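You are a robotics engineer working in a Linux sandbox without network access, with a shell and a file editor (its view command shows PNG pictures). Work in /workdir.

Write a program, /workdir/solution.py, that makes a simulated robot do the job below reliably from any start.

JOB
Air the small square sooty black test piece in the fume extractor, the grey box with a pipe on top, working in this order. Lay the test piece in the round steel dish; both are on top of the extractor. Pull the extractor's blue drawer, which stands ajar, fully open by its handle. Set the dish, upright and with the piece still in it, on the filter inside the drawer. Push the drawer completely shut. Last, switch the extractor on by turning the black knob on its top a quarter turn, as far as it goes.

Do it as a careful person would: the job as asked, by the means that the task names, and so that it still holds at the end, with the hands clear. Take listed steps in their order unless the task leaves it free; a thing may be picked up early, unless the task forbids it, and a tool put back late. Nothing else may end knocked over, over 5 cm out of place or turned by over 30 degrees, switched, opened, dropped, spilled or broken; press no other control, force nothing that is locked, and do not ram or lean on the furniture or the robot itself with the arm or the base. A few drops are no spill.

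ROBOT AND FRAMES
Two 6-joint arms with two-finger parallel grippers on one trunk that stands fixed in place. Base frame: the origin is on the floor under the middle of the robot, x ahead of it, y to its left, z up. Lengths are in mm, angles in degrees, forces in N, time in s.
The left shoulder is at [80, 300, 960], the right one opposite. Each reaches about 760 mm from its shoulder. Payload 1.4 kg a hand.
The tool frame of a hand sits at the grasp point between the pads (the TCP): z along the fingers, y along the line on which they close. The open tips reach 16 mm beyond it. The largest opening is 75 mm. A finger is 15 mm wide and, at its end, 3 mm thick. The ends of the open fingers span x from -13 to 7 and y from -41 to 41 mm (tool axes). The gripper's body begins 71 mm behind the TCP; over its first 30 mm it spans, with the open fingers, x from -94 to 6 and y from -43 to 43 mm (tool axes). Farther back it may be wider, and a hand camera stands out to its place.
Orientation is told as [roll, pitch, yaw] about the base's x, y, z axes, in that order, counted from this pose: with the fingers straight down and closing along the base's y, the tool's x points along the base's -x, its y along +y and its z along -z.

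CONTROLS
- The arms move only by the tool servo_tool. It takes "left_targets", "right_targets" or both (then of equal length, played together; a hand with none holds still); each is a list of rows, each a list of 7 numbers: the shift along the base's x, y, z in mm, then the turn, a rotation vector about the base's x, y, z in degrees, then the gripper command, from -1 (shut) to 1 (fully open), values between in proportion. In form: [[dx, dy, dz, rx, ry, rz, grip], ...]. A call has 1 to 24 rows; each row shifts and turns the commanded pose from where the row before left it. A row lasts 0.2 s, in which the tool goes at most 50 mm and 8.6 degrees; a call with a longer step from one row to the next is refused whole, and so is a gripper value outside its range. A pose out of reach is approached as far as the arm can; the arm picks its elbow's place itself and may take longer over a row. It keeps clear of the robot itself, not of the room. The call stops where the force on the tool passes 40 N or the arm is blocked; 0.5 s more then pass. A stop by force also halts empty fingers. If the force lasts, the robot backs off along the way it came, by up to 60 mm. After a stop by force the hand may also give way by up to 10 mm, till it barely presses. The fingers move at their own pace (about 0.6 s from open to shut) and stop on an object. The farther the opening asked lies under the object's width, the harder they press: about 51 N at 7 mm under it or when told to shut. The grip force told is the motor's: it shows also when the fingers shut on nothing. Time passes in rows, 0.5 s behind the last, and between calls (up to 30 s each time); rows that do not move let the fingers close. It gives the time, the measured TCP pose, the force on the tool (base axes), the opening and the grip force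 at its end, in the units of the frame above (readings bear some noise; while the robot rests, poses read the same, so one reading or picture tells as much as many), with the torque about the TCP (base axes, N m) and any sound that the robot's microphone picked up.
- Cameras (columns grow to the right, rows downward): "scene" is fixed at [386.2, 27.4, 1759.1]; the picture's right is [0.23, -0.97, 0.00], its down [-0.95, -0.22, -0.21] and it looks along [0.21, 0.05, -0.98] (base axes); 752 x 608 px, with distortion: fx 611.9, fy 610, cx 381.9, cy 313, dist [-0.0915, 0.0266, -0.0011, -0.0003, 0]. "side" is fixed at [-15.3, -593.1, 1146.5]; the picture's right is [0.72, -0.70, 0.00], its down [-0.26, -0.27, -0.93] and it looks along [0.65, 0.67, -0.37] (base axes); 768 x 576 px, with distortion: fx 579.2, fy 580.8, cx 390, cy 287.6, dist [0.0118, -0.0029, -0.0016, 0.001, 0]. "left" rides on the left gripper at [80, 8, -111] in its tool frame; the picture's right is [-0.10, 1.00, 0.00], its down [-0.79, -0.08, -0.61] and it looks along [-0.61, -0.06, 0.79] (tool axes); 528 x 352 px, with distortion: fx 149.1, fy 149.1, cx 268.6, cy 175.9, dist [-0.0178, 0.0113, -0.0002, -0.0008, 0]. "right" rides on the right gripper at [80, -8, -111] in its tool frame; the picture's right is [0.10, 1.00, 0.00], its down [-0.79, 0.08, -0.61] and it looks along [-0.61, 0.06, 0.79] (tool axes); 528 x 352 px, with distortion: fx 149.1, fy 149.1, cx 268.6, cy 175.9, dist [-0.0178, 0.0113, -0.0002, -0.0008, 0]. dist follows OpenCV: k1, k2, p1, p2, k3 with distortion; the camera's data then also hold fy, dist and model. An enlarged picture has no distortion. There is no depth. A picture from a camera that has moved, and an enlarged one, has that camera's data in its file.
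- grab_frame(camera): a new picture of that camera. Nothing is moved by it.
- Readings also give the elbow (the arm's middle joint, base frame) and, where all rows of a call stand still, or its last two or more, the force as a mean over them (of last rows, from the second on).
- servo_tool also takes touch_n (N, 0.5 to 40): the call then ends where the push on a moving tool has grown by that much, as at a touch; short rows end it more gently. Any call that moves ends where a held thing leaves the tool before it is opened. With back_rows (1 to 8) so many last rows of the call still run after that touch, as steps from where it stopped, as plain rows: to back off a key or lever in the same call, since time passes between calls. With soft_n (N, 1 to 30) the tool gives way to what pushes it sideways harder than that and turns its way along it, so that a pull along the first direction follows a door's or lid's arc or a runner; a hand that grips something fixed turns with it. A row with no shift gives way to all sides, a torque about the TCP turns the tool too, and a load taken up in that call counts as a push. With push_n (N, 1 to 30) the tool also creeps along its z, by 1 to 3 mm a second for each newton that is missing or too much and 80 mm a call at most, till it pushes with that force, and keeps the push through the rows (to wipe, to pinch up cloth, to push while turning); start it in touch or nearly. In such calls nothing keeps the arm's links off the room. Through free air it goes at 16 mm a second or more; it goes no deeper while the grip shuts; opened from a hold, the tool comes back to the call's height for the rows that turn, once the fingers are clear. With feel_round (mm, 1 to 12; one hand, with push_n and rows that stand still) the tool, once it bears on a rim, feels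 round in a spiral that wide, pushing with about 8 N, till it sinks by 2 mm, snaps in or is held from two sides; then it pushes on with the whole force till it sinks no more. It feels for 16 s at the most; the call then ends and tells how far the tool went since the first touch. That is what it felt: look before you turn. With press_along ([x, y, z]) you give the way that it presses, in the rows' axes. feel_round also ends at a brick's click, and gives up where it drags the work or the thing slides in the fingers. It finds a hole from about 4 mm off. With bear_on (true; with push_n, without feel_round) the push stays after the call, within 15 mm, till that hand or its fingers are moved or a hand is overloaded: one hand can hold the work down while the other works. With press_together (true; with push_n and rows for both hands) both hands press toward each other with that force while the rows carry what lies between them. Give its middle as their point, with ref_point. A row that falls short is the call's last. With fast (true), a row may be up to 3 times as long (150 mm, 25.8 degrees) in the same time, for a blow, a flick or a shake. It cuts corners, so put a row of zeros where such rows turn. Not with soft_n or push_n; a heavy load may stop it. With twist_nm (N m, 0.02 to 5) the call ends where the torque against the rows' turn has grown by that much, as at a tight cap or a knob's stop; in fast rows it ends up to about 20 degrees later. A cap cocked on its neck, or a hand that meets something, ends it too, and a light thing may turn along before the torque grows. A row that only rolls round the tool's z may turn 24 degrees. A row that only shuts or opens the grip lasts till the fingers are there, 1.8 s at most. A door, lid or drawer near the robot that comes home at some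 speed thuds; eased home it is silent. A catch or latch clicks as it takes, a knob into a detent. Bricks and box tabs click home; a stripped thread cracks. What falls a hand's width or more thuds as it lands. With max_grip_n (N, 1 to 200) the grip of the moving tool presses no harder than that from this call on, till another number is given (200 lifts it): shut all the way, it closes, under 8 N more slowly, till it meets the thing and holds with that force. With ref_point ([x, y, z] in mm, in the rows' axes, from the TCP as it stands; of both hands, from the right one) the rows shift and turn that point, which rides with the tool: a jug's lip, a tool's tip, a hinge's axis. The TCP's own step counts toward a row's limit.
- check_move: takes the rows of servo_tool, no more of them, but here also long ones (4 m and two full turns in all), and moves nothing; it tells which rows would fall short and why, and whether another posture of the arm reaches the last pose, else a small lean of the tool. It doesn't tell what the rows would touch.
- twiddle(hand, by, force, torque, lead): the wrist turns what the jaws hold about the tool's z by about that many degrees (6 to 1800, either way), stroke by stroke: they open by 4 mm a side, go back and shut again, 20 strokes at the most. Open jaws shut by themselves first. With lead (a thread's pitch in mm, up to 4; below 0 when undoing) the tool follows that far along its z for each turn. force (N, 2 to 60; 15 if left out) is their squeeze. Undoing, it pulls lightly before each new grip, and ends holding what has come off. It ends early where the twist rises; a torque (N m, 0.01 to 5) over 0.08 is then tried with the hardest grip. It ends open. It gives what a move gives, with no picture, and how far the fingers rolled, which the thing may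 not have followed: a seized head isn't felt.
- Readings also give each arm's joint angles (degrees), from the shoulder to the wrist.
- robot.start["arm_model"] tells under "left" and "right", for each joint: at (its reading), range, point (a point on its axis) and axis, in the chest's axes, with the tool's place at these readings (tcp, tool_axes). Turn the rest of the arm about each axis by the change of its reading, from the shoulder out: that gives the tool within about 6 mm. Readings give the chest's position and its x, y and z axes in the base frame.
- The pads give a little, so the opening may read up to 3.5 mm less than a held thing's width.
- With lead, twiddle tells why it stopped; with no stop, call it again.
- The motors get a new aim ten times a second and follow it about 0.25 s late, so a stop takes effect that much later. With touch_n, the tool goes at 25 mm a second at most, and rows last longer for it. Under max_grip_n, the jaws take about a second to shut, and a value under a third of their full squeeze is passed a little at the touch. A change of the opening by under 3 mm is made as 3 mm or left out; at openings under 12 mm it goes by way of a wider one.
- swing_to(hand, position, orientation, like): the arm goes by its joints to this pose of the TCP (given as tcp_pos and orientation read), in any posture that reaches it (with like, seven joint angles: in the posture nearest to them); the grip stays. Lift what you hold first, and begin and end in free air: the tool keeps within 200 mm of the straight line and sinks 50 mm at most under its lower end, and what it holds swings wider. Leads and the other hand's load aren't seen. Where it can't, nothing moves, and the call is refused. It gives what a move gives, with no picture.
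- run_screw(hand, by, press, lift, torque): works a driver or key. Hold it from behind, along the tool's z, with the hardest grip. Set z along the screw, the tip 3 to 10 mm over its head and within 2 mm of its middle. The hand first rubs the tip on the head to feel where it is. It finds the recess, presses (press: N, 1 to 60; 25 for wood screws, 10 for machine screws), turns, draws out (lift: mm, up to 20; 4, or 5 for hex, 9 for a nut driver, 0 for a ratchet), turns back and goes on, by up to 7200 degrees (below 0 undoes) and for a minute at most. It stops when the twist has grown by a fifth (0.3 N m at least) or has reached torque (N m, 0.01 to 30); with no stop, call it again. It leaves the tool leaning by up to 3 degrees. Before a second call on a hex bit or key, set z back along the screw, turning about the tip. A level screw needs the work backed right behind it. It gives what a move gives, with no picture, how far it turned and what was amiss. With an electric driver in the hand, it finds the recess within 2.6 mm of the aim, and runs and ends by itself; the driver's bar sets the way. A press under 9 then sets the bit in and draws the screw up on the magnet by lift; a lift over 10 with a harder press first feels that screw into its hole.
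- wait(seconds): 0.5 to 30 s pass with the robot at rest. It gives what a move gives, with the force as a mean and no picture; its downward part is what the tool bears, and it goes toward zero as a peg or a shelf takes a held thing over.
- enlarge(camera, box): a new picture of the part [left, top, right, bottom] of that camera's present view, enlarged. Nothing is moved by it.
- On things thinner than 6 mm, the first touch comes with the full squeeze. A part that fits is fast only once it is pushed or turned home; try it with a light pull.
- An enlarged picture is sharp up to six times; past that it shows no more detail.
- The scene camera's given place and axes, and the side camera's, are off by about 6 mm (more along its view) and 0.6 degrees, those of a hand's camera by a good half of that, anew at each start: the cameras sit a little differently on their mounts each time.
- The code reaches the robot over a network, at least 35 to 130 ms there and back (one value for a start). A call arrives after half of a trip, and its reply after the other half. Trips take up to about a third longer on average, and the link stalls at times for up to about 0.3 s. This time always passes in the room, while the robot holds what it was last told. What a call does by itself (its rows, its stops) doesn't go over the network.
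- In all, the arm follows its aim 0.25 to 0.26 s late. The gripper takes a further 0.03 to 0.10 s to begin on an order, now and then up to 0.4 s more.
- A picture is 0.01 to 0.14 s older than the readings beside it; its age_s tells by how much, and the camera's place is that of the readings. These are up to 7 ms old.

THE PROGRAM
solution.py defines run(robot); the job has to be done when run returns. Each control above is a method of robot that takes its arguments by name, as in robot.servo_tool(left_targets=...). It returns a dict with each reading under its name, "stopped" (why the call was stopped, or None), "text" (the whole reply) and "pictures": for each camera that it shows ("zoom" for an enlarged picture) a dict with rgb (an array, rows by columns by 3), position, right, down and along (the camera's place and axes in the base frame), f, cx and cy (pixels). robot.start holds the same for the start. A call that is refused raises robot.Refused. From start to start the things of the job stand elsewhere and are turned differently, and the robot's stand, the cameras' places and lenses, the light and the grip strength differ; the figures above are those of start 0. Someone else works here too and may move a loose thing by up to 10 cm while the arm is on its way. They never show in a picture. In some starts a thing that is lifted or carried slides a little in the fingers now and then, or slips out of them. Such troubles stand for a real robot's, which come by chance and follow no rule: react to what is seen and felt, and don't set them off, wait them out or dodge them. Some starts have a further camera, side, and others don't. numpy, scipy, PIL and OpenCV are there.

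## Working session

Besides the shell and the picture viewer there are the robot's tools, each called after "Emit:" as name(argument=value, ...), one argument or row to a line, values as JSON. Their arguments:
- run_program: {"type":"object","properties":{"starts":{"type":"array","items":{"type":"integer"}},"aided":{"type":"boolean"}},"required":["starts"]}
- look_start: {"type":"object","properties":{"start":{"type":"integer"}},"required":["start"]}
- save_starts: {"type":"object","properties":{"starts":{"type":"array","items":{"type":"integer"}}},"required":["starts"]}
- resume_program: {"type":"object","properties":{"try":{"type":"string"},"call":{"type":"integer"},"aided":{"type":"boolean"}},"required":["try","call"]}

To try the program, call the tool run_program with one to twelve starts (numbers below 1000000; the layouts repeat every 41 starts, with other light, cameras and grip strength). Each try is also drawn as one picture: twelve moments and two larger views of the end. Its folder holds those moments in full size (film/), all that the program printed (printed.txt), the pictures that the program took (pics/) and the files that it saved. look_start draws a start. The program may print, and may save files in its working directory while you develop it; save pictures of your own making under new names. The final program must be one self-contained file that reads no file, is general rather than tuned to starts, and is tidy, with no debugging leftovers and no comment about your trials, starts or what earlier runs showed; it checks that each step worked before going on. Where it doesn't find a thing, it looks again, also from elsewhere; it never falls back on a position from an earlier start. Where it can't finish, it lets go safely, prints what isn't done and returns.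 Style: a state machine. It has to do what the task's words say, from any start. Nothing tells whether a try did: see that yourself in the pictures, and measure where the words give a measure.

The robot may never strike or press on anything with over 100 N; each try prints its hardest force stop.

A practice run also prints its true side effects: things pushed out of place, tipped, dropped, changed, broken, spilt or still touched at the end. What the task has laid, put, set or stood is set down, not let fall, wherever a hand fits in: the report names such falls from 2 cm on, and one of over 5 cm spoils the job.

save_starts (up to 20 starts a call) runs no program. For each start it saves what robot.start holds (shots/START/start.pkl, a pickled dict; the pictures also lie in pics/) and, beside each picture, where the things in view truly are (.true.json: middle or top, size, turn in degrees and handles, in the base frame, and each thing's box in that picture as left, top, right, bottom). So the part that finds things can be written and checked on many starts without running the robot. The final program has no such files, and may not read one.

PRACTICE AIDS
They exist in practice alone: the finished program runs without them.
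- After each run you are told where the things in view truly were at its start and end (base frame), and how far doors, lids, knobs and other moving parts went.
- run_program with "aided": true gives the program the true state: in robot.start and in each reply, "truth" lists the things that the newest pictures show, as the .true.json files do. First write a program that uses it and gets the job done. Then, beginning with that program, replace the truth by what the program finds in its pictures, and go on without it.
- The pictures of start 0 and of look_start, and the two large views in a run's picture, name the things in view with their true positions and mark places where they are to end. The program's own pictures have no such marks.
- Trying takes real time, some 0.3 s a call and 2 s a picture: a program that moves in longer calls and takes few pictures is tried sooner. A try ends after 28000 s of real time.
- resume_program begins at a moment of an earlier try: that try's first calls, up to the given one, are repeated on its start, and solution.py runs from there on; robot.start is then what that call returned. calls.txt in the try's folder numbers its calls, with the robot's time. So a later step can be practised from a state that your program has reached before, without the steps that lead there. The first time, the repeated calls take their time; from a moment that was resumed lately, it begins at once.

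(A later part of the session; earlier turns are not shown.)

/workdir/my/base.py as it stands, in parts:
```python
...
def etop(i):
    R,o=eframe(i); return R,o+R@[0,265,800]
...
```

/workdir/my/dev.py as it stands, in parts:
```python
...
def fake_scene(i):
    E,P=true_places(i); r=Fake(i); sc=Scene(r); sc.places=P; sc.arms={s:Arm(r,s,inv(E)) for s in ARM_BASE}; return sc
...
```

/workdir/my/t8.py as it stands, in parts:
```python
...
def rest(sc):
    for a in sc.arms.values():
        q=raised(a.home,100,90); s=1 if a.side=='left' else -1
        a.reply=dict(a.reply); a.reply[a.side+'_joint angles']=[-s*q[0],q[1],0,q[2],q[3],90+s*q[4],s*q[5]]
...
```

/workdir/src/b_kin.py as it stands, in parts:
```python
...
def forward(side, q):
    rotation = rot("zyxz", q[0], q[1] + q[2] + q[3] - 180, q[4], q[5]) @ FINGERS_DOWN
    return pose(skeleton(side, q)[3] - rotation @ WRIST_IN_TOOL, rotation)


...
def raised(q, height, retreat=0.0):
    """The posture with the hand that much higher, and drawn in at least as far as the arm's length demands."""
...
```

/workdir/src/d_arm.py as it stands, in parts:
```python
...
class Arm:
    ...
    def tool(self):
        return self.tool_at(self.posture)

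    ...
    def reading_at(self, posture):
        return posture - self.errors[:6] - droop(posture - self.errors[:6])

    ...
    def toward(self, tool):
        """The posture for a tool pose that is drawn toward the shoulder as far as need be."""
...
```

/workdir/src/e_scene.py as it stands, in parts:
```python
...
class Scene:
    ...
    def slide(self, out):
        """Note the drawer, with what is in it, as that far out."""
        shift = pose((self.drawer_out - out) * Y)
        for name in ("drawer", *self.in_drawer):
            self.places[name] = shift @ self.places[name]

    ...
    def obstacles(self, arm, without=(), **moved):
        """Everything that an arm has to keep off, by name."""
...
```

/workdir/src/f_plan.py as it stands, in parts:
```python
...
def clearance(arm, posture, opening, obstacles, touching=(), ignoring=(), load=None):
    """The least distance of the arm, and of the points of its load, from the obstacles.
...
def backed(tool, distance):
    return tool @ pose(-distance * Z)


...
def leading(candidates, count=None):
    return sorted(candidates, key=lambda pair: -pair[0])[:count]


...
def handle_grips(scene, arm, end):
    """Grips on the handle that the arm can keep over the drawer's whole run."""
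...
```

```bash
cd /workdir && cat src/g_job.py src/z_dev.py; cat my/dev.py my/t10.py my/t7.py my/t8.py my/ed.py my/lg.sh my/st.sh
```

```text
# --------------------------------------------------------------------------------------- job

class State(Enum):
    SURVEY = auto()
    TAKE_PIECE = auto()
    DRAW_PIECE_NEARER = auto()
    SHIFT_DISH = auto()
    LAY_PIECE = auto()
    OPEN_DRAWER = auto()
    TAKE_DISH = auto()
    SET_DISH = auto()
    SHUT_DRAWER = auto()
    TURN_KNOB = auto()
    FINISHED = auto()


STEPS = (("laying the test piece in the dish", State.LAY_PIECE), ("opening the drawer", State.OPEN_DRAWER),
         ("setting the dish on the filter", State.SET_DISH), ("shutting the drawer", State.SHUT_DRAWER),
         ("switching the extractor on", State.TURN_KNOB))
AFTER_SETBACK = {State.DRAW_PIECE_NEARER: State.TAKE_PIECE, State.SHIFT_DISH: State.TAKE_PIECE,
                 State.LAY_PIECE: State.TAKE_PIECE, State.SET_DISH: State.TAKE_DISH}
MOST_VISITS = 7
GENTLE_GRIP = 25.0
WIDTH_IN_HAND = {"piece": (44.0, 58.0), "dish": (0.0, 12.0), "drawer": (6.0, 20.0), "knob": (5.0, 18.0)}


class Job:
    """The state machine. Each state's method gives the next state, or raises a Setback."""

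    def __init__(self, robot):
        self.robot = robot
        self.scene = Scene(robot)
        self.contact = None

    def run(self):
        state, visits = State.SURVEY, Counter()
        while state is not State.FINISHED and visits[state] < MOST_VISITS:
            visits[state] += 1
            try:
                state = getattr(self, state.name.lower())()
            except (Setback, self.robot.Refused) as trouble:
                print(f"{state.name}: {trouble}")
                self.attempt(self.recover)
                state = AFTER_SETBACK.get(state, state)
        for arm in self.scene.arms.values():
            self.attempt(self.rest, arm)
        undone = [step for step, last in STEPS if state.value <= last.value]
        print("Not done: " + ", ".join(undone) if undone else "The job is done.")

    def attempt(self, action, *arguments):
        try:
            action(*arguments)
        except (Setback, self.robot.Refused) as trouble:
            print(f"{action.__name__}: {trouble}")

    # States

    def survey(self):
        scene, reply = self.scene, self.robot.start
        if not scene.arms:
            base = scene.find_extractor({name: scene.picture(name) for name in reply["pictures"] if name not in ARM_BASE}, reply)
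            if base is None:
                raise Setback("the extractor isn't in sight")
            scene.arms = {side: Arm(self.robot, side, base) for side in ARM_BASE}
        for arm in scene.arms.values():
            scene.hand_view(arm)
            self.rest(arm)
        self.find("drawer")
        return State.TAKE_PIECE

    def take_piece(self):
        scene = self.scene
        self.find("dish")
        self.find("piece")
        if scene.piece_in_dish:
            return State.OPEN_DRAWER
        grip = self.approach("piece", piece_grips)
        if grip is None:
            can_take = any(any(piece_grips(scene, arm, then_lay=False)) for arm in scene.arms.values())
            return State.SHIFT_DISH if can_take else State.DRAW_PIECE_NEARER
        self.touch_down(grip.arm, scene.places["piece"] @ grip.tool)
        self.close_on(grip.arm, "piece")
        across = grip.arm.tool[:3, 1]
        middle = scene.places["piece"][:3, 3]
        middle = middle + across * (across @ (grip.arm.tool[:3, 3] - middle))
        scene.places["piece"] = pose(middle, rot("z", np.degrees(np.arctan2(-across[0], across[1]))))
        self.lift(grip.arm, "piece")
        return State.LAY_PIECE

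    def draw_piece_nearer(self):
        scene = self.scene
        grip = self.approach("piece", piece_drags)
        if grip is None:
            return State.SHIFT_DISH
        arm, tool = grip.arm, scene.places["piece"] @ grip.tool
        self.touch_down(arm, tool)
        arm.grip(0.0, GENTLE_GRIP)
        if arm.opening < WIDTH_IN_HAND["piece"][0]:
            raise Setback("the fingers don't hold the piece")
        scene.take(arm, "piece")
        arm.move([arm.toward(pose(share * grip.shift + 4 * Z) @ tool) for share in np.linspace(0, 1, 6)], 8.0, strain=0.0)
        self.touch_down(arm, pose(grip.shift) @ tool, 4.0)
        self.let_go()
        return State.TAKE_PIECE

    def shift_dish(self):
        grip = self.pick_dish_up(top_spots)
        self.put_dish_down(grip.arm, top_spots)
        return State.TAKE_PIECE

    def lay_piece(self):
        scene, arm = self.scene, self.contact.arm
        for _ in range(4):
            tool = best_of(piece_lays(scene, arm, arm.load["piece"]))
            if tool is None:
                raise Setback("the piece can't be brought into the dish")
            dish = scene.places["dish"]
            self.travel(arm, arm.toward(lifted(tool, DISH_HEIGHT - DISH_FLOOR + 16)))
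            self.find("dish", arm)
            moved = scene.places["dish"][:3, 3] - dish[:3, 3]
            if np.linalg.norm(moved) < 6:
                break
        else:
            raise Setback("the dish doesn't stay in place")
        self.touch_down(arm, pose(moved) @ tool)
        self.let_go(PIECE_RELEASE_GAP)
        self.rest(arm)
        self.find("dish")
        self.find("piece")
        return State.OPEN_DRAWER if scene.piece_in_dish else State.TAKE_PIECE

    def open_drawer(self):
        self.slide_drawer(DRAWER_TRAVEL)
        return State.TAKE_DISH

    def take_dish(self):
        self.find("dish")
        self.find("piece")
        if not self.scene.piece_in_dish:
            return State.TAKE_PIECE
        self.pick_dish_up(filter_spots, "piece")
        return State.SET_DISH

    def set_dish(self):
        scene = self.scene
        self.put_dish_down(self.contact.arm, filter_spots)
        self.find("dish")
        self.find("piece")
        return State.SHUT_DRAWER if scene.dish_on_filter and scene.piece_in_dish else State.TAKE_DISH

    def shut_drawer(self):
        self.slide_drawer(0.0)
        return State.TURN_KNOB

    def turn_knob(self):
        scene = self.scene
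        self.find("knob")
        grip = self.approach("knob", knob_grips)
        if grip is None:
            raise Setback("no arm can turn the knob")
        arm, tool = grip.arm, scene.places["knob"] @ grip.tool
        arm.reach(tool, pace=6.0, within=2.5)
        self.close_on(arm, "knob", GENTLE_GRIP)
        begin = yaw_of(tool) + 180
        left = wrap(begin - 90, 180) + 90 - KNOB_ON
        for turn in np.arange(10, left + 20, 10):
            arm.reach(knob_tool(arm, begin - turn), pace=12.0)
        self.let_go()
        self.find("knob", arm)
        self.rest(arm)
        self.find("knob")
        if scene.knob_angle > KNOB_ON + 8:
            raise Setback("the knob isn't at its stop")
        return State.FINISHED

    # Looking

    def views(self, name, near):
        """Views in which to look for a thing: those at hand first, then from elsewhere."""
        scene = self.scene
        if near:
            yield scene.hand_view(near)
        for camera in scene.cameras:
            yield scene.fixed_view(camera, name)
        if near:
            return
        for arm in scene.arms.values():
            self.rest(arm)
        for camera in scene.cameras:
            yield scene.fixed_view(camera, name)
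        for arm in scene.arms.values():
            for posture in lookouts(scene, arm, name):
                self.travel(arm, posture)
                yield scene.hand_view(arm)
            self.rest(arm)

    def find(self, name, near=None):
        if not any(self.scene.spot(view, name) for view in self.views(name, near)):
            raise Setback(f"the {name} isn't in sight")

    # Moving

    def travel(self, arm, goal):
        way = route(arm, goal, self.scene.obstacles(arm), 16.0 if arm.load else 25.0)
        if way is None:
            raise Setback(f"the {arm.side} arm has no clear way")
        arm.move(way, 16.0 if arm.load else 30.0)

    def rest(self, arm):
        goal = arm.posture_at(raised(arm.home, 100, 90))
        if np.abs(goal - arm.posture).max() > 4:
            self.travel(arm, goal)

    def approach(self, name, planner):
        """Bring a hand up to a thing, planning anew whenever it is seen elsewhere. Gives the grip, if there is one."""
        scene = self.scene
        for _ in range(5):
            grip = best_of(option for arm in scene.arms.values() for option in planner(scene, arm))
            if grip is None:
                return None
            arm, planned = grip.arm, scene.places[name]
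            away = planned[:3, :3] @ grip.away
            for other in scene.arms.values():
                if other is not arm:
                    self.rest(other)
            if arm.gap != grip.gap:
                arm.grip(grip.gap)
            for distance in (75, 38):
                self.travel(arm, arm.toward(pose(distance * away) @ scene.places[name] @ grip.tool))
                self.find(name, arm)
                if np.linalg.norm(difference(planned, scene.places[name])) > 8 or arm.solve(scene.places[name] @ grip.tool, -2.0) is None:
                    break
            else:
                self.contact = grip._replace(away=away)
                arm.reach(pose(24 * away) @ scene.places[name] @ grip.tool, within=4.0)
                return grip
        raise Setback(f"the {name} doesn't stay in place")

    def touch_down(self, arm, tool, hover=10.0):
        """Lower the hand until it bears on something, at about that pose."""
        arm.reach(lifted(tool, hover), pace=8.0, within=4.5)
        arm.reach(tool, pace=5.0, strain=4.0)
        for _ in range(6):
            height = arm.tool[2, 3]
            arm.reach(lifted(tool, height - tool[2, 3] - 4), pace=4.0, strain=4.0)
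            if height - arm.tool[2, 3] < 1.5 and arm.tool[2, 3] < tool[2, 3] + 4 or arm.tool[2, 3] < tool[2, 3] - 8:
                break

    def close_on(self, arm, name, force=200.0):
        arm.grip(0.0, force)
        self.check_hold(arm, name)

    @staticmethod
    def check_hold(arm, name):
        least, most = WIDTH_IN_HAND[name]
        if not least <= arm.opening <= most:
            raise Setback(f"the fingers don't hold the {name}")

    def lift(self, arm, name, *inside):
        self.scene.take(arm, name, *inside)
        self.contact = self.contact._replace(tool=arm.tool)
        arm.reach(lifted(arm.tool, 22), pace=6.0, within=8.0, strain=0.0)
        self.check_hold(arm, name)
        self.scene.hand_view(arm)

    def let_go(self, gap=None):
        """Ease the arm's pressure, open the fingers and back off."""
        (arm, _, usual, away, _), self.contact = self.contact, None
        self.scene.leave(arm)
        arm.follow([arm.posture], 5.0, strain=0.0)
        if arm.gap != (gap or usual):
            arm.grip(gap or usual)
        tool = arm.tool
        arm.move([arm.toward(pose(distance * away) @ tool) for distance in (15, 30, 55)], 10.0, strain=0.0)

    def recover(self):
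        """After a setback, put back what is still held and get clear."""
        if self.contact:
            self.let_go()

    # Parts of states

    def pick_dish_up(self, spots, *inside):
        grip = self.approach("dish", lambda scene, arm: dish_grips(scene, arm, spots(scene, arm)))
        if grip is None:
            raise Setback("no arm can take the dish")
        grip.arm.reach(self.scene.places["dish"] @ grip.tool, pace=6.0, within=3.5)
        self.close_on(grip.arm, "dish")
        self.lift(grip.arm, "dish", *inside)
        return grip

    def put_dish_down(self, arm, spots):
        scene = self.scene
        for height in (50, 20):
            tool = best_of(dish_sets(scene, arm, arm.load["dish"], spots(scene, arm)))
            if tool is None:
                raise Setback("the dish can't be brought to its place")
            place = tool @ arm.load["dish"]
            self.travel(arm, arm.toward(lifted(tool, height)))
            scene.hand_view(arm)
        self.touch_down(arm, place @ inv(arm.load["dish"]))
        outward = unit((arm.tool[:3, 3] - place[:3, 3]) * (1, 1, 0))
        self.contact = self.contact._replace(away=Z + np.tan(np.radians(WALL_FLARE)) * outward)
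        self.let_go()
        self.rest(arm)

    def slide_drawer(self, end):
        """Take the drawer by its handle to one of its stops."""
        scene = self.scene
        self.find("drawer")
        grip = self.approach("drawer", lambda scene, arm: handle_grips(scene, arm, end))
        if grip is None:
            raise Setback("no arm can take the handle")
        arm, sign = grip.arm, 1 if end else -1

        def out():
            return grip.tool[1, 3] - arm.tool[1, 3]

        arm.reach(scene.places["drawer"] @ grip.tool, within=3.0)
        self.close_on(arm, "drawer")
        if sign * (end - out()) > 15:
            arm.move([arm.toward(pose(-stage * Y) @ grip.tool) for stage in np.linspace(out(), end - 10 * sign, 13)[1:]], 14.0, 8.0)
        stalls = 0
        for _ in range(12):
            before = out()
            arm.reach(pose(-(before + 5 * sign) * Y) @ grip.tool, pace=4.0, strain=12.0)
            stalls = stalls + 1 if sign * (out() - before) < 2.2 else 0
            if stalls >= (2 if sign * (end - out()) < 8 else 4):
                break
        scene.slide(np.clip(out(), 0, DRAWER_TRAVEL))
        self.let_go()
        self.rest(arm)
        self.find("drawer")
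        if sign * (end - scene.drawer_out) > 6:
            raise Setback(f"the drawer is {abs(end - scene.drawer_out):.0f} mm from its stop")
        scene.slide(end)


def run(robot):
    Job(robot).run()

# ======================= development wrapper
import pickle, time, traceback
np.set_printoptions(precision=1, suppress=True, linewidth=220)
LOG = []; REC = []; TRUTH = {}; CTX = {}
def log(*a): LOG.append(' '.join(str(x) for x in a))
def r1(a): return np.round(a, 1).tolist()
def true_E():
    if 'E' not in CTX:
        if 'extractor switch' not in TRUTH: return None
        a = -unit(np.array(TRUTH['filter drawer']['axis'], float)); R = np.array([[a[1], -a[0], 0], a, Z]).T
        CTX['E'] = pose(TRUTH['extractor switch']['pivot'] - R @ KNOB_AT, R)
    return CTX['E']
def true_str(name):
    E = true_E()
    t = TRUTH.get({'piece': 'sooty test piece', 'dish': 'steel parts dish', 'drawer': 'filter drawer', 'knob': 'extractor switch'}[name])
    if E is None or t is None: return ''
    if 'now' in t: return f"true {t['now']}"
    return f"true {r1(apply(inv(E), t['centre']) - Z * (4 if name == 'piece' else 21))} yaw {wrap(t['yaw'] - yaw_of(E), 90):.0f} tilt {t['tilt']}"
def place_str(p): return f"{r1(p[:3, 3])} yaw {wrap(yaw_of(p), 180):.0f} tilt {tilt_of(p):.1f}"
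class Spy:
    def __init__(s, robot):
        s._r = robot; s.start = robot.start; s.Refused = robot.Refused; s.n = 0
        for t in robot.start.get('truth', []): TRUTH[t['name']] = t
    def __getattr__(s, name):
        f = getattr(s._r, name)
        def call(**k):
            r = f(**k); s.n += 1
            for t in r.get('truth', []): TRUTH[t['name']] = t
            if name == 'servo_tool':
                side = 'left' if 'left_targets' in k else 'right'; rows = np.array(k[side + '_targets']); arm = CTX['job'].scene.arms.get(side)
                T = arm.tool_at(arm.posture_at(joints_of(r, side))) if arm else np.eye(4)
                log(f"   #{s.n} {side[0]} n{len(rows)} d{rows[:, :3].sum(0).round().astype(int).tolist()} at {r1(T[:3, 3])} q{joints_of(r, side).round().astype(int).tolist()} F{np.round(r[side + '_ft_force']).astype(int).tolist()} tz{r[side + '_torque'][2]} o{r[side + '_opening']}", (r['stopped'] or '')[:110], *[l for l in r['text'].split('\n') if 'sound' in l or 'heard' in l])
            CTX['n'] = s.n
            return r
        return call
def wrap_all():
    fit0 = View.fit
    def fit(self, places, spreads, *a, **k):
        f = fit0(self, places, spreads, *a, **k); CTX.setdefault('fits', []).append(f); return f
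    View.fit = fit
    hv0 = Scene.hand_view
    def hv(self, arm, *a, **k):
        t0 = arm.tool; v = hv0(self, arm, *a, **k); f = CTX['fits'][-1]; v.n = CTX['n']
        log(f"  #{v.n} look {arm.side[0]} {'' if v.camera is f.camera else 'UNTRUSTED'} jump {r1(difference(t0, f.camera @ inv(arm.mount)))}", *[f"{n[:2]}{f.support[n]:.2f}/{f.seen[n]}" for n in f.support])
        REC.append(('hand', v.n, arm.side, t0 @ arm.mount, v.camera, arm.tool, arm.opening, dict(self.places), dict(TRUTH)))
        return v
    Scene.hand_view = hv
    sp0 = Scene.spot
    def sp(self, view, name, *a, **k):
        CTX['fits'] = []; before = dict(self.places); ok = sp0(self, view, name, *a, **k); F = sorted(CTX['fits'], key=lambda f: -merit(f, name))
        far = [f for f in F if np.linalg.norm(difference(f.places[name], F[0].places[name])[slice(3, 6) if name == 'knob' else slice(0, 3)]) > 8]
        n = getattr(view, 'n', None) or CTX.get('n', 0)
        log(f"  #{n} spot {name} {'hand' if hasattr(view, 'n') else 'fixed'} {ok}", *[f"{f.support[name]:.2f}/{f.seen[name]}" for f in F[:1] + far[:1]], place_str(self.places[name]) if name in self.places else '', true_str(name))
        REC.append(('spot', n, name, view.camera, [(type(b).__name__, vars(b)) for b in view.screens], before, dict(self.places), ok, dict(TRUTH)))
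        return ok
    Scene.spot = sp
    cl0 = Scene.check_load
    def cl(arm, view):
        CTX['fits'] = []; name, held = next(iter(arm.load.items())); r = cl0(arm, view)
        log(f"  #{CTX['n']} load {name}", *[f"{f.support[name]:.2f}/{f.seen[name]} {r1(difference(np.eye(4), arm.mount @ inv(f.camera)))}" for f in CTX['fits']], place_str(arm.tool @ arm.load[name]), true_str(name), 'lead', r1(arm.lead() - arm.play), r1(arm.sag(arm.posture)))
        REC.append(('load', CTX['n'], arm.side, name, held, arm.mount, arm.opening, arm.load[name], arm.tool, dict(TRUTH)))
        return r
    Scene.check_load = staticmethod(cl)
    def traced(name):
        f0 = getattr(Job, name)
        def f(self, *a, **k): print('==', name); return f0(self, *a, **k)
        f.__name__ = name; setattr(Job, name, f)
    for st in list(State)[:-1]: traced(st.name.lower())
    for n in ('touch_down', 'let_go'): traced(n)
    init0 = Job.__init__
    def init(self, robot): CTX['job'] = self; init0(self, robot)
    Job.__init__ = init
main = globals().get('experiment') or run
def run(robot):
    wrap_all(); t = time.time()
    globals()['print'] = lambda *a: log(f'[{time.time() - t:.0f}s]', *a)
    try: main(Spy(robot))
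    except Exception: log(traceback.format_exc())
    log(f'real {time.time() - t:.0f}s')
    open('log.txt', 'w').write('\n'.join(LOG) + '\n'); pickle.dump(REC, open('rec.pkl', 'wb'))
import sys,glob,pickle,time
sys.path.insert(0,'/workdir/my')
from base import load,etop,truth
from mont import mont
for f in sorted(glob.glob('/workdir/src/[a-y]_*.py')): exec(compile(open(f).read(),f,'exec'))
np.set_printoptions(precision=1,suppress=True,linewidth=220)
def true_places(i,T=None):
    R,o=etop(i); E=pose(o,R); T=T or truth(i%41); P={'extractor':np.eye(4),'drawer':pose((0,-T['filter drawer']['now'],0)),'knob':pose(KNOB_AT,rot('z',KNOB_OFF))}
    p=T['sooty test piece']; P['piece']=inv(E)@pose(np.array(p['centre'])-4*Z,rot('z',p['yaw']))
    p=T['steel parts dish']; P['dish']=pose(apply(inv(E),np.array(p['centre'])-21*Z))
    return E,P
def draw(v,s=2,crop=None):
    rows,owners,pixels,normals,misses,votes,points=v.last
    im=cv2.resize((255*(v.rgb/255.)**.7).astype(np.uint8),None,fx=s,fy=s,interpolation=cv2.INTER_CUBIC)
    for p,g in zip(pixels,votes.max(1)):
        cv2.circle(im,tuple(np.round(((p+.5)*s-.5)*8).astype(int)),8,(0,255,0) if g>.3 else (255,0,0),-1,cv2.LINE_AA,3)
    return im if crop is None else im[crop[1]*s:crop[3]*s,crop[0]*s:crop[2]*s]
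def sup(f): return ' '.join(f"{n[:2]}{f.support[n]:.2f}/{f.seen[n]}" for n in f.support)
class Fake:
    def __init__(s,i): s.start=load(i)
def fake_scene(i):
    E,P=true_places(i); r=Fake(i); sc=Scene(r); sc.places=P; sc.arms={s:Arm(r,s,inv(E)) for s in ARM_BASE}; return sc
def best(c): return max(c,key=lambda p:p[0],default=(0,None))
def tl(t): return round(180-tilt_of(t))
import json,os
_lens={}
def rpic(run,n):
    "picture taken in call n"
    calls=[int(l.split()[0]) for l in open(f'/workdir/runs/{run}/calls.txt') if 'grab_frame' in l or 'enlarge' in l]
    fs=[f for f in sorted(glob.glob(f'/workdir/runs/{run}/pics/*.png')) if '/000_' not in f]; assert len(fs)==len(calls),(len(fs),len(calls))
    fs=[fs[calls.index(n)][:-3]+'json']
    p=json.load(open(fs[0])); p['rgb']=cv2.imread(fs[0][:-4]+'png')[...,::-1].copy(); p['name']=fs[0].split('_')[-1][:-5]; return p
def body(t):
    b=globals()[t[0]].__new__(globals()[t[0]]); vars(b).update(t[1]); return b
def recs(run): return pickle.load(open(f'/workdir/runs/{run}/rec.pkl','rb'))
def truth_places(run,T):
    R,o=etop(int(run.split('start')[1])%41); E=pose(o,R)
    P={'extractor':np.eye(4),'drawer':pose((0,-T['filter drawer']['now'],0)),'knob':pose(KNOB_AT,rot('z',KNOB_OFF-T['extractor switch']['now']))}
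    p=T['sooty test piece']; P['piece']=inv(E)@pose(np.array(p['centre'])-4*Z,rot('z',p['yaw']))
    p=T['steel parts dish']; P['dish']=pose(apply(inv(E),np.array(p['centre'])-21*Z))
    return P
def spot_view(run,n,name=None):
    r=[r for r in recs(run) if r[0]=='spot' and r[1]==n and name in(None,r[2])][0]
    return View(rpic(run,n),r[3],[body(b) for b in r[4]]),r
from t8 import *
def put(a,q):
    q=a.reading_at(q); s=1 if a.side=='left' else -1
    a.reply=dict(a.reply); a.reply[a.side+'_joint angles']=[-s*q[0],q[1],0,q[2],q[3],90+s*q[4],s*q[5]]; a.reply[a.side+'_opening']=36
seen=set()
for i in range(41):
    key=tuple(np.round(etop(i)[1]/10))
    if key in seen: continue
    seen.add(key)
    if len(seen)%2!=int(sys.argv[1]): continue
    sc=fake_scene(i); rest(sc); t=time.time()
    r,g=best(c for a in sc.arms.values() for c in handle_grips(sc,a,300)); o=f"{i} {etop(i)[1][:2].round()} open {g and g.arm.side[0]} {r:.0f}"
    if g:
        a=g.arm; home=a.posture; sc.slide(300); q=a.toward(backed(sc.places['drawer']@g.tool,55)); put(a,q)
        w=route(a,home,sc.obstacles(a),25); o+=f" q{q.round()} free {clearance(a,q,36,sc.obstacles(a)):.0f} way {w and len(w)}"
    print(o,f'{time.time()-t:.0f}s',flush=True)
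from dev import *
for i in range(int(sys.argv[1]),int(sys.argv[2])):
    sc=fake_scene(i); L=sc.arms['left']; t=time.time(); P=sc.places
    rad=lambda p:int(np.linalg.norm((p[:3,3]-L.shoulder)[:2]))
    o=f"{i:2d} P{rad(P['piece'])} D{rad(P['dish'])} "
    r,g=best(piece_grips(sc,L))
    if g:
        r2,l=best(piece_lays(sc,L,inv(g.tool)))
        o+=f"grip {r-.7*r2:.0f} t{tl(g.tool)} sk{wrap(np.degrees(np.arctan2(g.tool[0,1],g.tool[1,1])),90):.0f} lay {r2:.0f} t{tl(l)}"
    else: o+='NO GRIP' if best(piece_grips(sc,L,False))[1] is None else 'NO LAY'
    r,g=best(c for a in sc.arms.values() for c in handle_grips(sc,a,300)); o+=f" | open {g and g.arm.side[0]} {r:.0f}"
    P['drawer']=pose(-300*Y); P['piece']=P['dish']@pose(13*Z)
    r,g=best(c for a in sc.arms.values() for c in dish_grips(sc,a,filter_spots(sc)))
    if g:
        r2,l=best(dish_sets(sc,g.arm,inv(g.tool),filter_spots(sc))); o+=f" | dish {g.arm.side[0]} {r-r2:.0f} {r2:.0f} t{tl(g.tool)} {g.arm.solve(P['dish']@g.tool)[3:].round()} {g.arm.solve(l)[3:].round()}"
    else: o+=' | NO DISH'
    del P['dish'],P['piece']
    r,g=best(c for a in sc.arms.values() for c in handle_grips(sc,a,0)); o+=f" | shut {g and g.arm.side[0]} {r:.0f}"
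    P['drawer']=pose()
    r,g=best(c for a in sc.arms.values() for c in knob_grips(sc,a)); o+=f" | knob {g and g.arm.side[0]} {r:.0f} t{g and tl(g.tool)},{tl(knob_tool(L,45))}"
    print(o,f'{time.time()-t:.0f}s',flush=True)
# offline: sequence of drags / shifts till the piece can be taken
from dev import *
def rest(sc):
    for a in sc.arms.values():
        q=raised(a.home,100,90); s=1 if a.side=='left' else -1
        a.reply=dict(a.reply); a.reply[a.side+'_joint angles']=[-s*q[0],q[1],0,q[2],q[3],90+s*q[4],s*q[5]]
def seq(sc):
    L=sc.arms['left']; P=sc.places; rad=lambda p:int(np.linalg.norm((p[:3,3]-L.shoulder)[:2])); xy=lambda p:p[:2,3].round().astype(int).tolist()
    o=f"P{rad(P['piece'])}{xy(P['piece'])} D{rad(P['dish'])}{xy(P['dish'])} "
    for k in range(5):
        r,g=best(c for a in sc.arms.values() for c in piece_grips(sc,a))
        if g: return o+f"GRIP {g.arm.side[0]} {r:.0f} t{tl(g.tool)}"
        if best(piece_grips(sc,L,False))[1] is None:
            r,g=best(c for a in sc.arms.values() for c in piece_drags(sc,a))
            if g: P['piece']=pose(g.shift)@P['piece']; o+=f"drag t{tl(g.tool)} {g.shift[:2].round()} ->{rad(P['piece'])} "; continue
        r,g=best(c for a in sc.arms.values() for c in dish_grips(sc,a,top_spots(sc,a)))
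        if not g: return o+'STUCK'
        r,l=best(dish_sets(sc,g.arm,inv(g.tool),top_spots(sc,g.arm))); P['dish']=l@inv(g.tool); o+=f"shift{xy(P['dish'])}{rad(P['dish'])} "
    return o+'FAIL'
if __name__=='__main__':
  for i in range(int(sys.argv[1]),int(sys.argv[2])):
    sc=fake_scene(i); rest(sc); t=time.time(); o=seq(sc)
    if 'drag' in o or 'shift' in o or 'GRIP' not in o: print(i,o,f'{time.time()-t:.0f}s',flush=True)
def sub(f,a,b,n=1):
    f='/workdir/src/'+f+'.py'; s=open(f).read(); assert a in s,(f,a); open(f,'w').write(s.replace(a,b) if n==0 else s.replace(a,b,n))
def between(f,a,b,new):
    "replace from the start of a up to the start of b (None: the end)"
    f='/workdir/src/'+f+'.py'; s=open(f).read(); i=s.index(a); j=len(s) if b is None else s.index(b,i+1); open(f,'w').write(s[:i]+new+s[j:])
#!/bin/bash
# lg.sh run from to : log lines between two call numbers
awk -v a=$2 -v b=$3 '{ if (match($0,/#[0-9]+/)) n=substr($0,RSTART+1,RLENGTH-1)+0; if (n>=a && n<=b) print }' /workdir/runs/$1/log.txt | sed 's/, /,/g; s/ tilt 0.0//; s/ tilt 0$//; s/ tz[-0-9.]*//; s/^ *//; s/ [a-z][a-z]0.00\/0//g' | cut -c1-${4:-170}
#!/bin/bash
# states and troubles
for r in "$@"; do echo "--- $r"; awk '{ if (match($0,/#[0-9]+/)) n=substr($0,RSTART,RLENGTH); if ($2=="==") { if ($3!="touch_down" && $3!="let_go") printf "%s%s ", $3, n } else if ($0 !~ /^ +#/) print "\n  " n, $0 }' /workdir/runs/$r/log.txt | grep -v '^$' | cut -c1-330; done
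```

```bash
cd /workdir && ls runs start0/pics shots/0 shots/0/pics; cat my/base.py my/truth.py; cat shots/4/pics/*scene*.true.json | head -120
```

```text
runs:
004_start0
005_start0
005_start15
005_start4
005_start7
006_start3
007_start0
007_start15
008_start0
008_start15
008_start3
009_start0
010_start22
010_start30
010_start4
011_start22
011_start30
011_start4
011_start6
012_start4
013_start4

shots/0:
pics
start.pkl

shots/0/pics:
000_left.json
000_left.png
000_left.true.json
000_right.json
000_right.png
000_right.true.json
000_scene.json
000_scene.png
000_scene.true.json
000_side.json
000_side.png
000_side.true.json

start0/pics:
000_left.json
000_left.png
000_right.json
000_right.png
000_scene.json
000_scene.png
000_side.json
000_side.png
import numpy as np, cv2, pickle, json, sys
sys.path.insert(0,'/workdir/my')
from truth import truth
from scipy.spatial.transform import Rotation as Rot
def load(i): return pickle.load(open(f'/workdir/shots/{i}/start.pkl','rb'))
def proj(p,X):
    R=np.array([p['right'],p['down'],p['along']]); c=(np.asarray(X,float)-p['position'])@R.T
    x,y=c[...,0]/c[...,2],c[...,1]/c[...,2]
    if 'dist' in p:
        k1,k2,p1,p2,k3=p['dist']; r2=x*x+y*y; g=1+k1*r2+k2*r2*r2
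        x,y=x*g+2*p1*x*y+p2*(r2+2*x*x),y*g+p1*(r2+2*y*y)+2*p2*x*y
    return np.stack([p['f']*x+p['cx'],p.get('fy',p['f'])*y+p['cy']],-1)
def ray(p,uv):
    R=np.array([p['right'],p['down'],p['along']])
    return np.array([(uv[0]-p['cx'])/p['f'],(uv[1]-p['cy'])/p.get('fy',p['f']),1])@R
def eframe(i):
    "origin: under the shut handle; X right, Y back"
    T=truth(i%41); d=T['filter drawer']; a=np.array(d['axis'],float); a/=np.linalg.norm(a)
    Y=-a; X=np.array([Y[1],-Y[0],0]); R=np.array([X,Y,[0,0,1]]).T
    o1=np.array(d['handles'][0])-a*d['now']; o2=np.array(T['extractor switch']['pivot'])-R@[-130,125,0]; o3=np.array(T['used filter']['centre'])-R@[0,145,0]
    o=(o1+o2+o3)/3; o[2]=0
    return R,o
def rect(p,R,o,A,U,V,nu,nv):
    g=np.array(A,float)+np.arange(nu)[None,:,None]*np.array(U,float)+np.arange(nv)[:,None,None]*np.array(V,float)
    uv=proj(p,g@R.T+o).astype(np.float32)
    return cv2.remap(p['rgb'],uv[...,0],uv[...,1],cv2.INTER_LINEAR)
def etop(i):
    R,o=eframe(i); return R,o+R@[0,265,800]
def gridview(p,R,o,A,U,V,ur,vr,s,step,lab=1):
    U=np.array(U,float);V=np.array(V,float)
    im=rect(p,R,o,np.array(A)+U*ur[0]+V*vr[1],U/s,-V/s,int((ur[1]-ur[0])*s),int((vr[1]-vr[0])*s))
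    im=(255*(im/255.)**0.6).astype(np.uint8); ov=im.copy()
    for u in range(int(np.ceil(ur[0]/step))*step,ur[1],step):
        x=int((u-ur[0])*s); cv2.line(ov,(x,0),(x,9999),(255,0,0),1); cv2.putText(ov,str(u),(x,12),0,.4,(255,255,0)); cv2.putText(im,str(u),(x,12),0,.4,(255,255,0))
    for v in range(int(np.ceil(vr[0]/step))*step,vr[1],step):
        y=int((vr[1]-v)*s); cv2.line(ov,(0,y),(9999,y),(255,0,0),1); cv2.putText(ov,str(v),(0,y),0,.4,(255,255,0)); cv2.putText(im,str(v),(0,y),0,.4,(255,255,0))
    return cv2.addWeighted(im,.6,ov,.4,0)
import json,sys,glob,os,pickle
import numpy as np
def truth(i):
    T={}
    for f in sorted(glob.glob(f'/workdir/shots/{i}/pics/*.true.json')):
        for t in json.load(open(f))['things']: T[t['name']]=t
    return T
if __name__=='__main__':
  for i in sorted(int(s) for s in os.listdir('/workdir/shots')):
    if len(sys.argv)>1 and not int(sys.argv[1])<=i<=int(sys.argv[2]): continue
    T=truth(i)
    d=T['filter drawer']; a=np.array(d['axis'][:2]); a/=np.linalg.norm(a); u=np.array([-a[1],a[0]])
    o=np.array(d['handles'][0][:2])-a*d['now']
    L=lambda p:(int((np.array(p[:2])-o)@a),int((np.array(p[:2])-o)@u),int(p[2]))
    p=T['sooty test piece'];s=T['steel parts dish'];k=T['extractor switch'];f=T.get('used filter')
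    print(i,'ang',round(np.degrees(np.arctan2(-a[1],-a[0]))),'h',[int(x) for x in d['handles'][0]],d['now'],'| P',L(p['centre']),'| D',L(s['centre']),'abs',[int(x) for x in p['centre'][:2]],p['yaw'],[int(x) for x in s['centre'][:2]],[n[:6] for n in T if n not in('filter drawer','sooty test piece','steel parts dish','extractor switch','used filter')])
{"time_s": 0.0, "things": [{"name": "sooty test piece", "centre": [673.0, 221.0, 804.0], "size": [50.0, 50.0, 8.0], "yaw": -91.0, "tilt": 0, "foot_top_z": [800.0, 808.0], "box": [411, 246, 438, 259]}, {"name": "steel parts dish", "centre": [626.0, 59.0, 821.0], "size": [150.0, 146.0, 42.0], "yaw": 130.0, "tilt": 0, "foot_top_z": [800.0, 842.0], "box": [422, 248, 500, 291]}, {"name": "filter drawer", "centre": [511.0, -68.0, 607.0], "handles": [[442.0, -138.0, 630.0]], "moves": "slides", "axis": [-0.71, -0.71, 0.0], "now": 60.0, "shut_open": [0.0, 300.0], "box": [334, 360, 584, 482]}, {"name": "used filter", "centre": [587.0, 7.0, 584.0], "size": [280.0, 220.0, 50.0], "yaw": -45.0, "tilt": 0, "foot_top_z": [559.0, 609.0], "box": [386, 361, 530, 394]}, {"name": "extractor switch", "centre": [481.0, 85.0, 811.0], "handles": [[481.0, 85.0, 818.0]], "moves": "turns", "axis": [0.0, 0.0, -1.0], "pivot": [481.0, 85.0, 800.0], "now": 0.0, "shut_open": [0.0, 90.0], "box": [382, 278, 400, 297]}, {"name": "fire extinguisher", "centre": [119.0, -615.0, 809.0], "size": [198.0, 166.0, 507.0], "yaw": -135.0, "tilt": 0, "foot_top_z": [556.0, 1063.0], "handles": [[75.0, -648.0, 991.0]], "box": [581, 553, 773, 632]}]}
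```

View /workdir/start0/pics/000_scene.png

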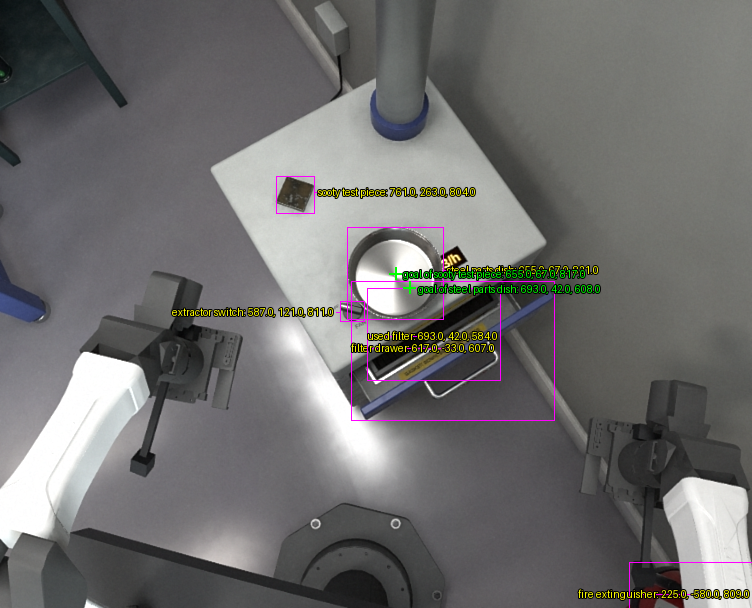

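```bash
cd /workdir/my && cat > t11.py <<'E'
from t8 import *
def put(a,q,op=36):
    q=a.reading_at(q); s=1 if a.side=='left' else -1
    a.reply=dict(a.reply); a.reply[a.side+'_joint angles']=[-s*q[0],q[1],0,q[2],q[3],90+s*q[4],s*q[5]]; a.reply[a.side+'_opening']=op
def why(a,q,op,obs): 
    return {f'{n}{k}':round(clearance(a,q,op,{n:[b]})) for n in obs for k,b in enumerate(obs[n]) if clearance(a,q,op,{n:[b]})<40}
if __name__=='__main__':
  for i in map(int,sys.argv[1:]):
    sc=fake_scene(i); rest(sc); print(i,etop(i)[1])
    for side,a in sc.arms.items():
      sc.slide(60); rest(sc)
      for r,g in leading(handle_grips(sc,a,300),3):
        sc.slide(300); obs=sc.obstacles(a)
        print(side,round(r),'z',g.tool[:3,2].round(2).tolist(),'x',g.tool[:3,0].round(2).tolist(),g.tool[0,3].round())
        for b in (0,30,55):
            q=a.toward(backed(sc.places['drawer']@g.tool,b)); print('   ',b,q.round(),why(a,q,36,obs), forward(side,q)[:3,3].round())
        for h in (40,100,200):
            q2=raised(q,h); print('   up',h,q2.round(),why(a,q2,36,obs))
E
OMP_NUM_THREADS=1 python3 t11.py 4 3
```

```text
4 [671.9  91.9 800. ]
right 22 z [0.0, 0.64, -0.77] x [-1.0, 0.0, 0.0] 19.0
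    0 [-35.  64. 140. -33.  39. -13.] {'robot0': 31, 'drawer0': 12, 'filter0': 35, 'handle0': -6} [ 287. -320.  628.]
    30 [-40.  57. 143. -24.  40.  -7.] {'robot0': 23, 'drawer0': 32, 'handle0': 15} [ 273. -334.  651.]
    55 [-44.  52. 144. -17.  40.  -1.] {'room2': 27, 'robot0': 15, 'handle0': 34} [ 262. -345.  671.]
   up 40 [-44.  40. 147.  -8.  40.  -1.] {'room2': 27, 'robot0': -19}
   up 100 [-44.  22. 149.   8.  40.  -1.] {'room2': 26, 'robot0': -38}
   up 200 [-44.  -1. 142.  38.  40.  -1.] {'room2': 26, 'robot0': 37}
right 19 z [-0.34, 0.72, -0.6] x [-0.94, -0.26, 0.22] -6.0
    0 [-37.  72. 121.   9.  50.  11.] {'drawer0': 14, 'filter0': 40, 'handle0': -2} [ 268. -303.  630.]
    30 [-42.  69. 119.  18.  48.  18.] {'room2': 38, 'drawer0': 35, 'handle0': 15} [ 260. -326.  648.]
    55 [-46.  66. 118.  26.  46.  23.] {'room2': 20, 'robot0': 25, 'handle0': 32} [ 253. -345.  663.]
   up 40 [-46.  57. 122.  30.  46.  23.] {'room2': 20, 'robot0': -15}
   up 100 [-46.  44. 126.  40.  46.  23.] {'room2': 20, 'robot0': -32}
   up 200 [-46.  24. 126.  60.  46.  23.] {'room2': 20, 'robot0': 32}
right 19 z [-0.17, 0.63, -0.75] x [-0.98, -0.11, 0.13] -6.0
    0 [-33.  65. 136. -17.  41.  -7.] {'drawer0': 13, 'filter0': 35, 'handle0': -6} [ 268. -303.  629.]
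    30 [-38.  59. 137.  -8.  40.  -0.] {'robot0': 24, 'drawer0': 32, 'handle0': 15} [ 259. -320.  652.]
    55 [-42.  54. 137.  -0.  40.   5.] {'room2': 33, 'robot0': 5, 'handle0': 34} [ 250. -334.  671.]
   up 40 [-42.  44. 140.   7.  40.   5.] {'room2': 32, 'robot0': -27}
   up 100 [-42.  28. 142.  21.  40.   5.] {'room2': 31, 'robot0': -34}
   up 200 [-42.   6. 136.  48.  40.   5.] {'room2': 31, 'robot0': 36}
3 [600.9  91.9 800. ]
right 13 z [-0.17, 0.63, -0.75] x [-0.98, -0.11, 0.13] 19.0
    0 [-46.  66. 139. -10.  39.  10.] {'robot0': 13, 'drawer0': 13, 'filter0': 35, 'handle0': -6} [ 215. -320.  629.]
    30 [-52.  60. 139.  -1.  37.  17.] {'robot0': 3, 'drawer0': 32, 'handle0': 15} [ 205. -338.  652.]
    55 [-56.  55. 139.   7.  36.  22.] {'room2': 26, 'robot0': 5, 'handle0': 34} [ 197. -352.  671.]
   up 40 [-56.  44. 142.  15.  36.  22.] {'room2': 26, 'robot0': -35}
   up 100 [-56.  28. 144.  29.  36.  22.] {'room2': 26, 'robot0': -50}
   up 200 [-56.   5. 139.  57.  36.  22.] {'room2': 26, 'robot0': -7}
```

```bash
cd /workdir/runs/011_start4 && ls . film && ../../my/st.sh 011_start4
```

```text
.:
calls.txt
film
film.png
log.txt
pics
printed.txt
rec.pkl
solution.py

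film:
00_0s.png
01_29s.png
02_61s.png
03_78s.png
04_103s.png
05_124s.png
06_162s.png
07_198s.png
08_258s.png
09_312s.png
10_421s.png
11_477s.png
--- 011_start4
survey take_piece#7 lay_piece#27 open_drawer#41 
  #59 [187s] OPEN_DRAWER: the right arm has no clear way
open_drawer#59 
  #74 [228s] OPEN_DRAWER: the right arm has no clear way
open_drawer#74 
  #99 [284s] OPEN_DRAWER: the drawer is 15 mm from its stop
open_drawer#99 
  #128 [377s] OPEN_DRAWER: the drawer is 15 mm from its stop
open_drawer#128 
  #156 [475s] OPEN_DRAWER: the drawer is 15 mm from its stop
open_drawer#156 
  #183 [551s] OPEN_DRAWER: the drawer is 16 mm from its stop
open_drawer#183 
  #185 [562s] OPEN_DRAWER: the right arm was stopped: stopped in row 7 (right hand): the force on the tool passed its limit at 53 N (the readings are from after the stop); the commanded pose is now the measured one
  #185 [576s] rest: the right arm has no clear way
  #185 [576s] Not done: opening the drawer, setting the dish on the filter, shutting the drawer, switching the extractor on
  #185 real 576s
```

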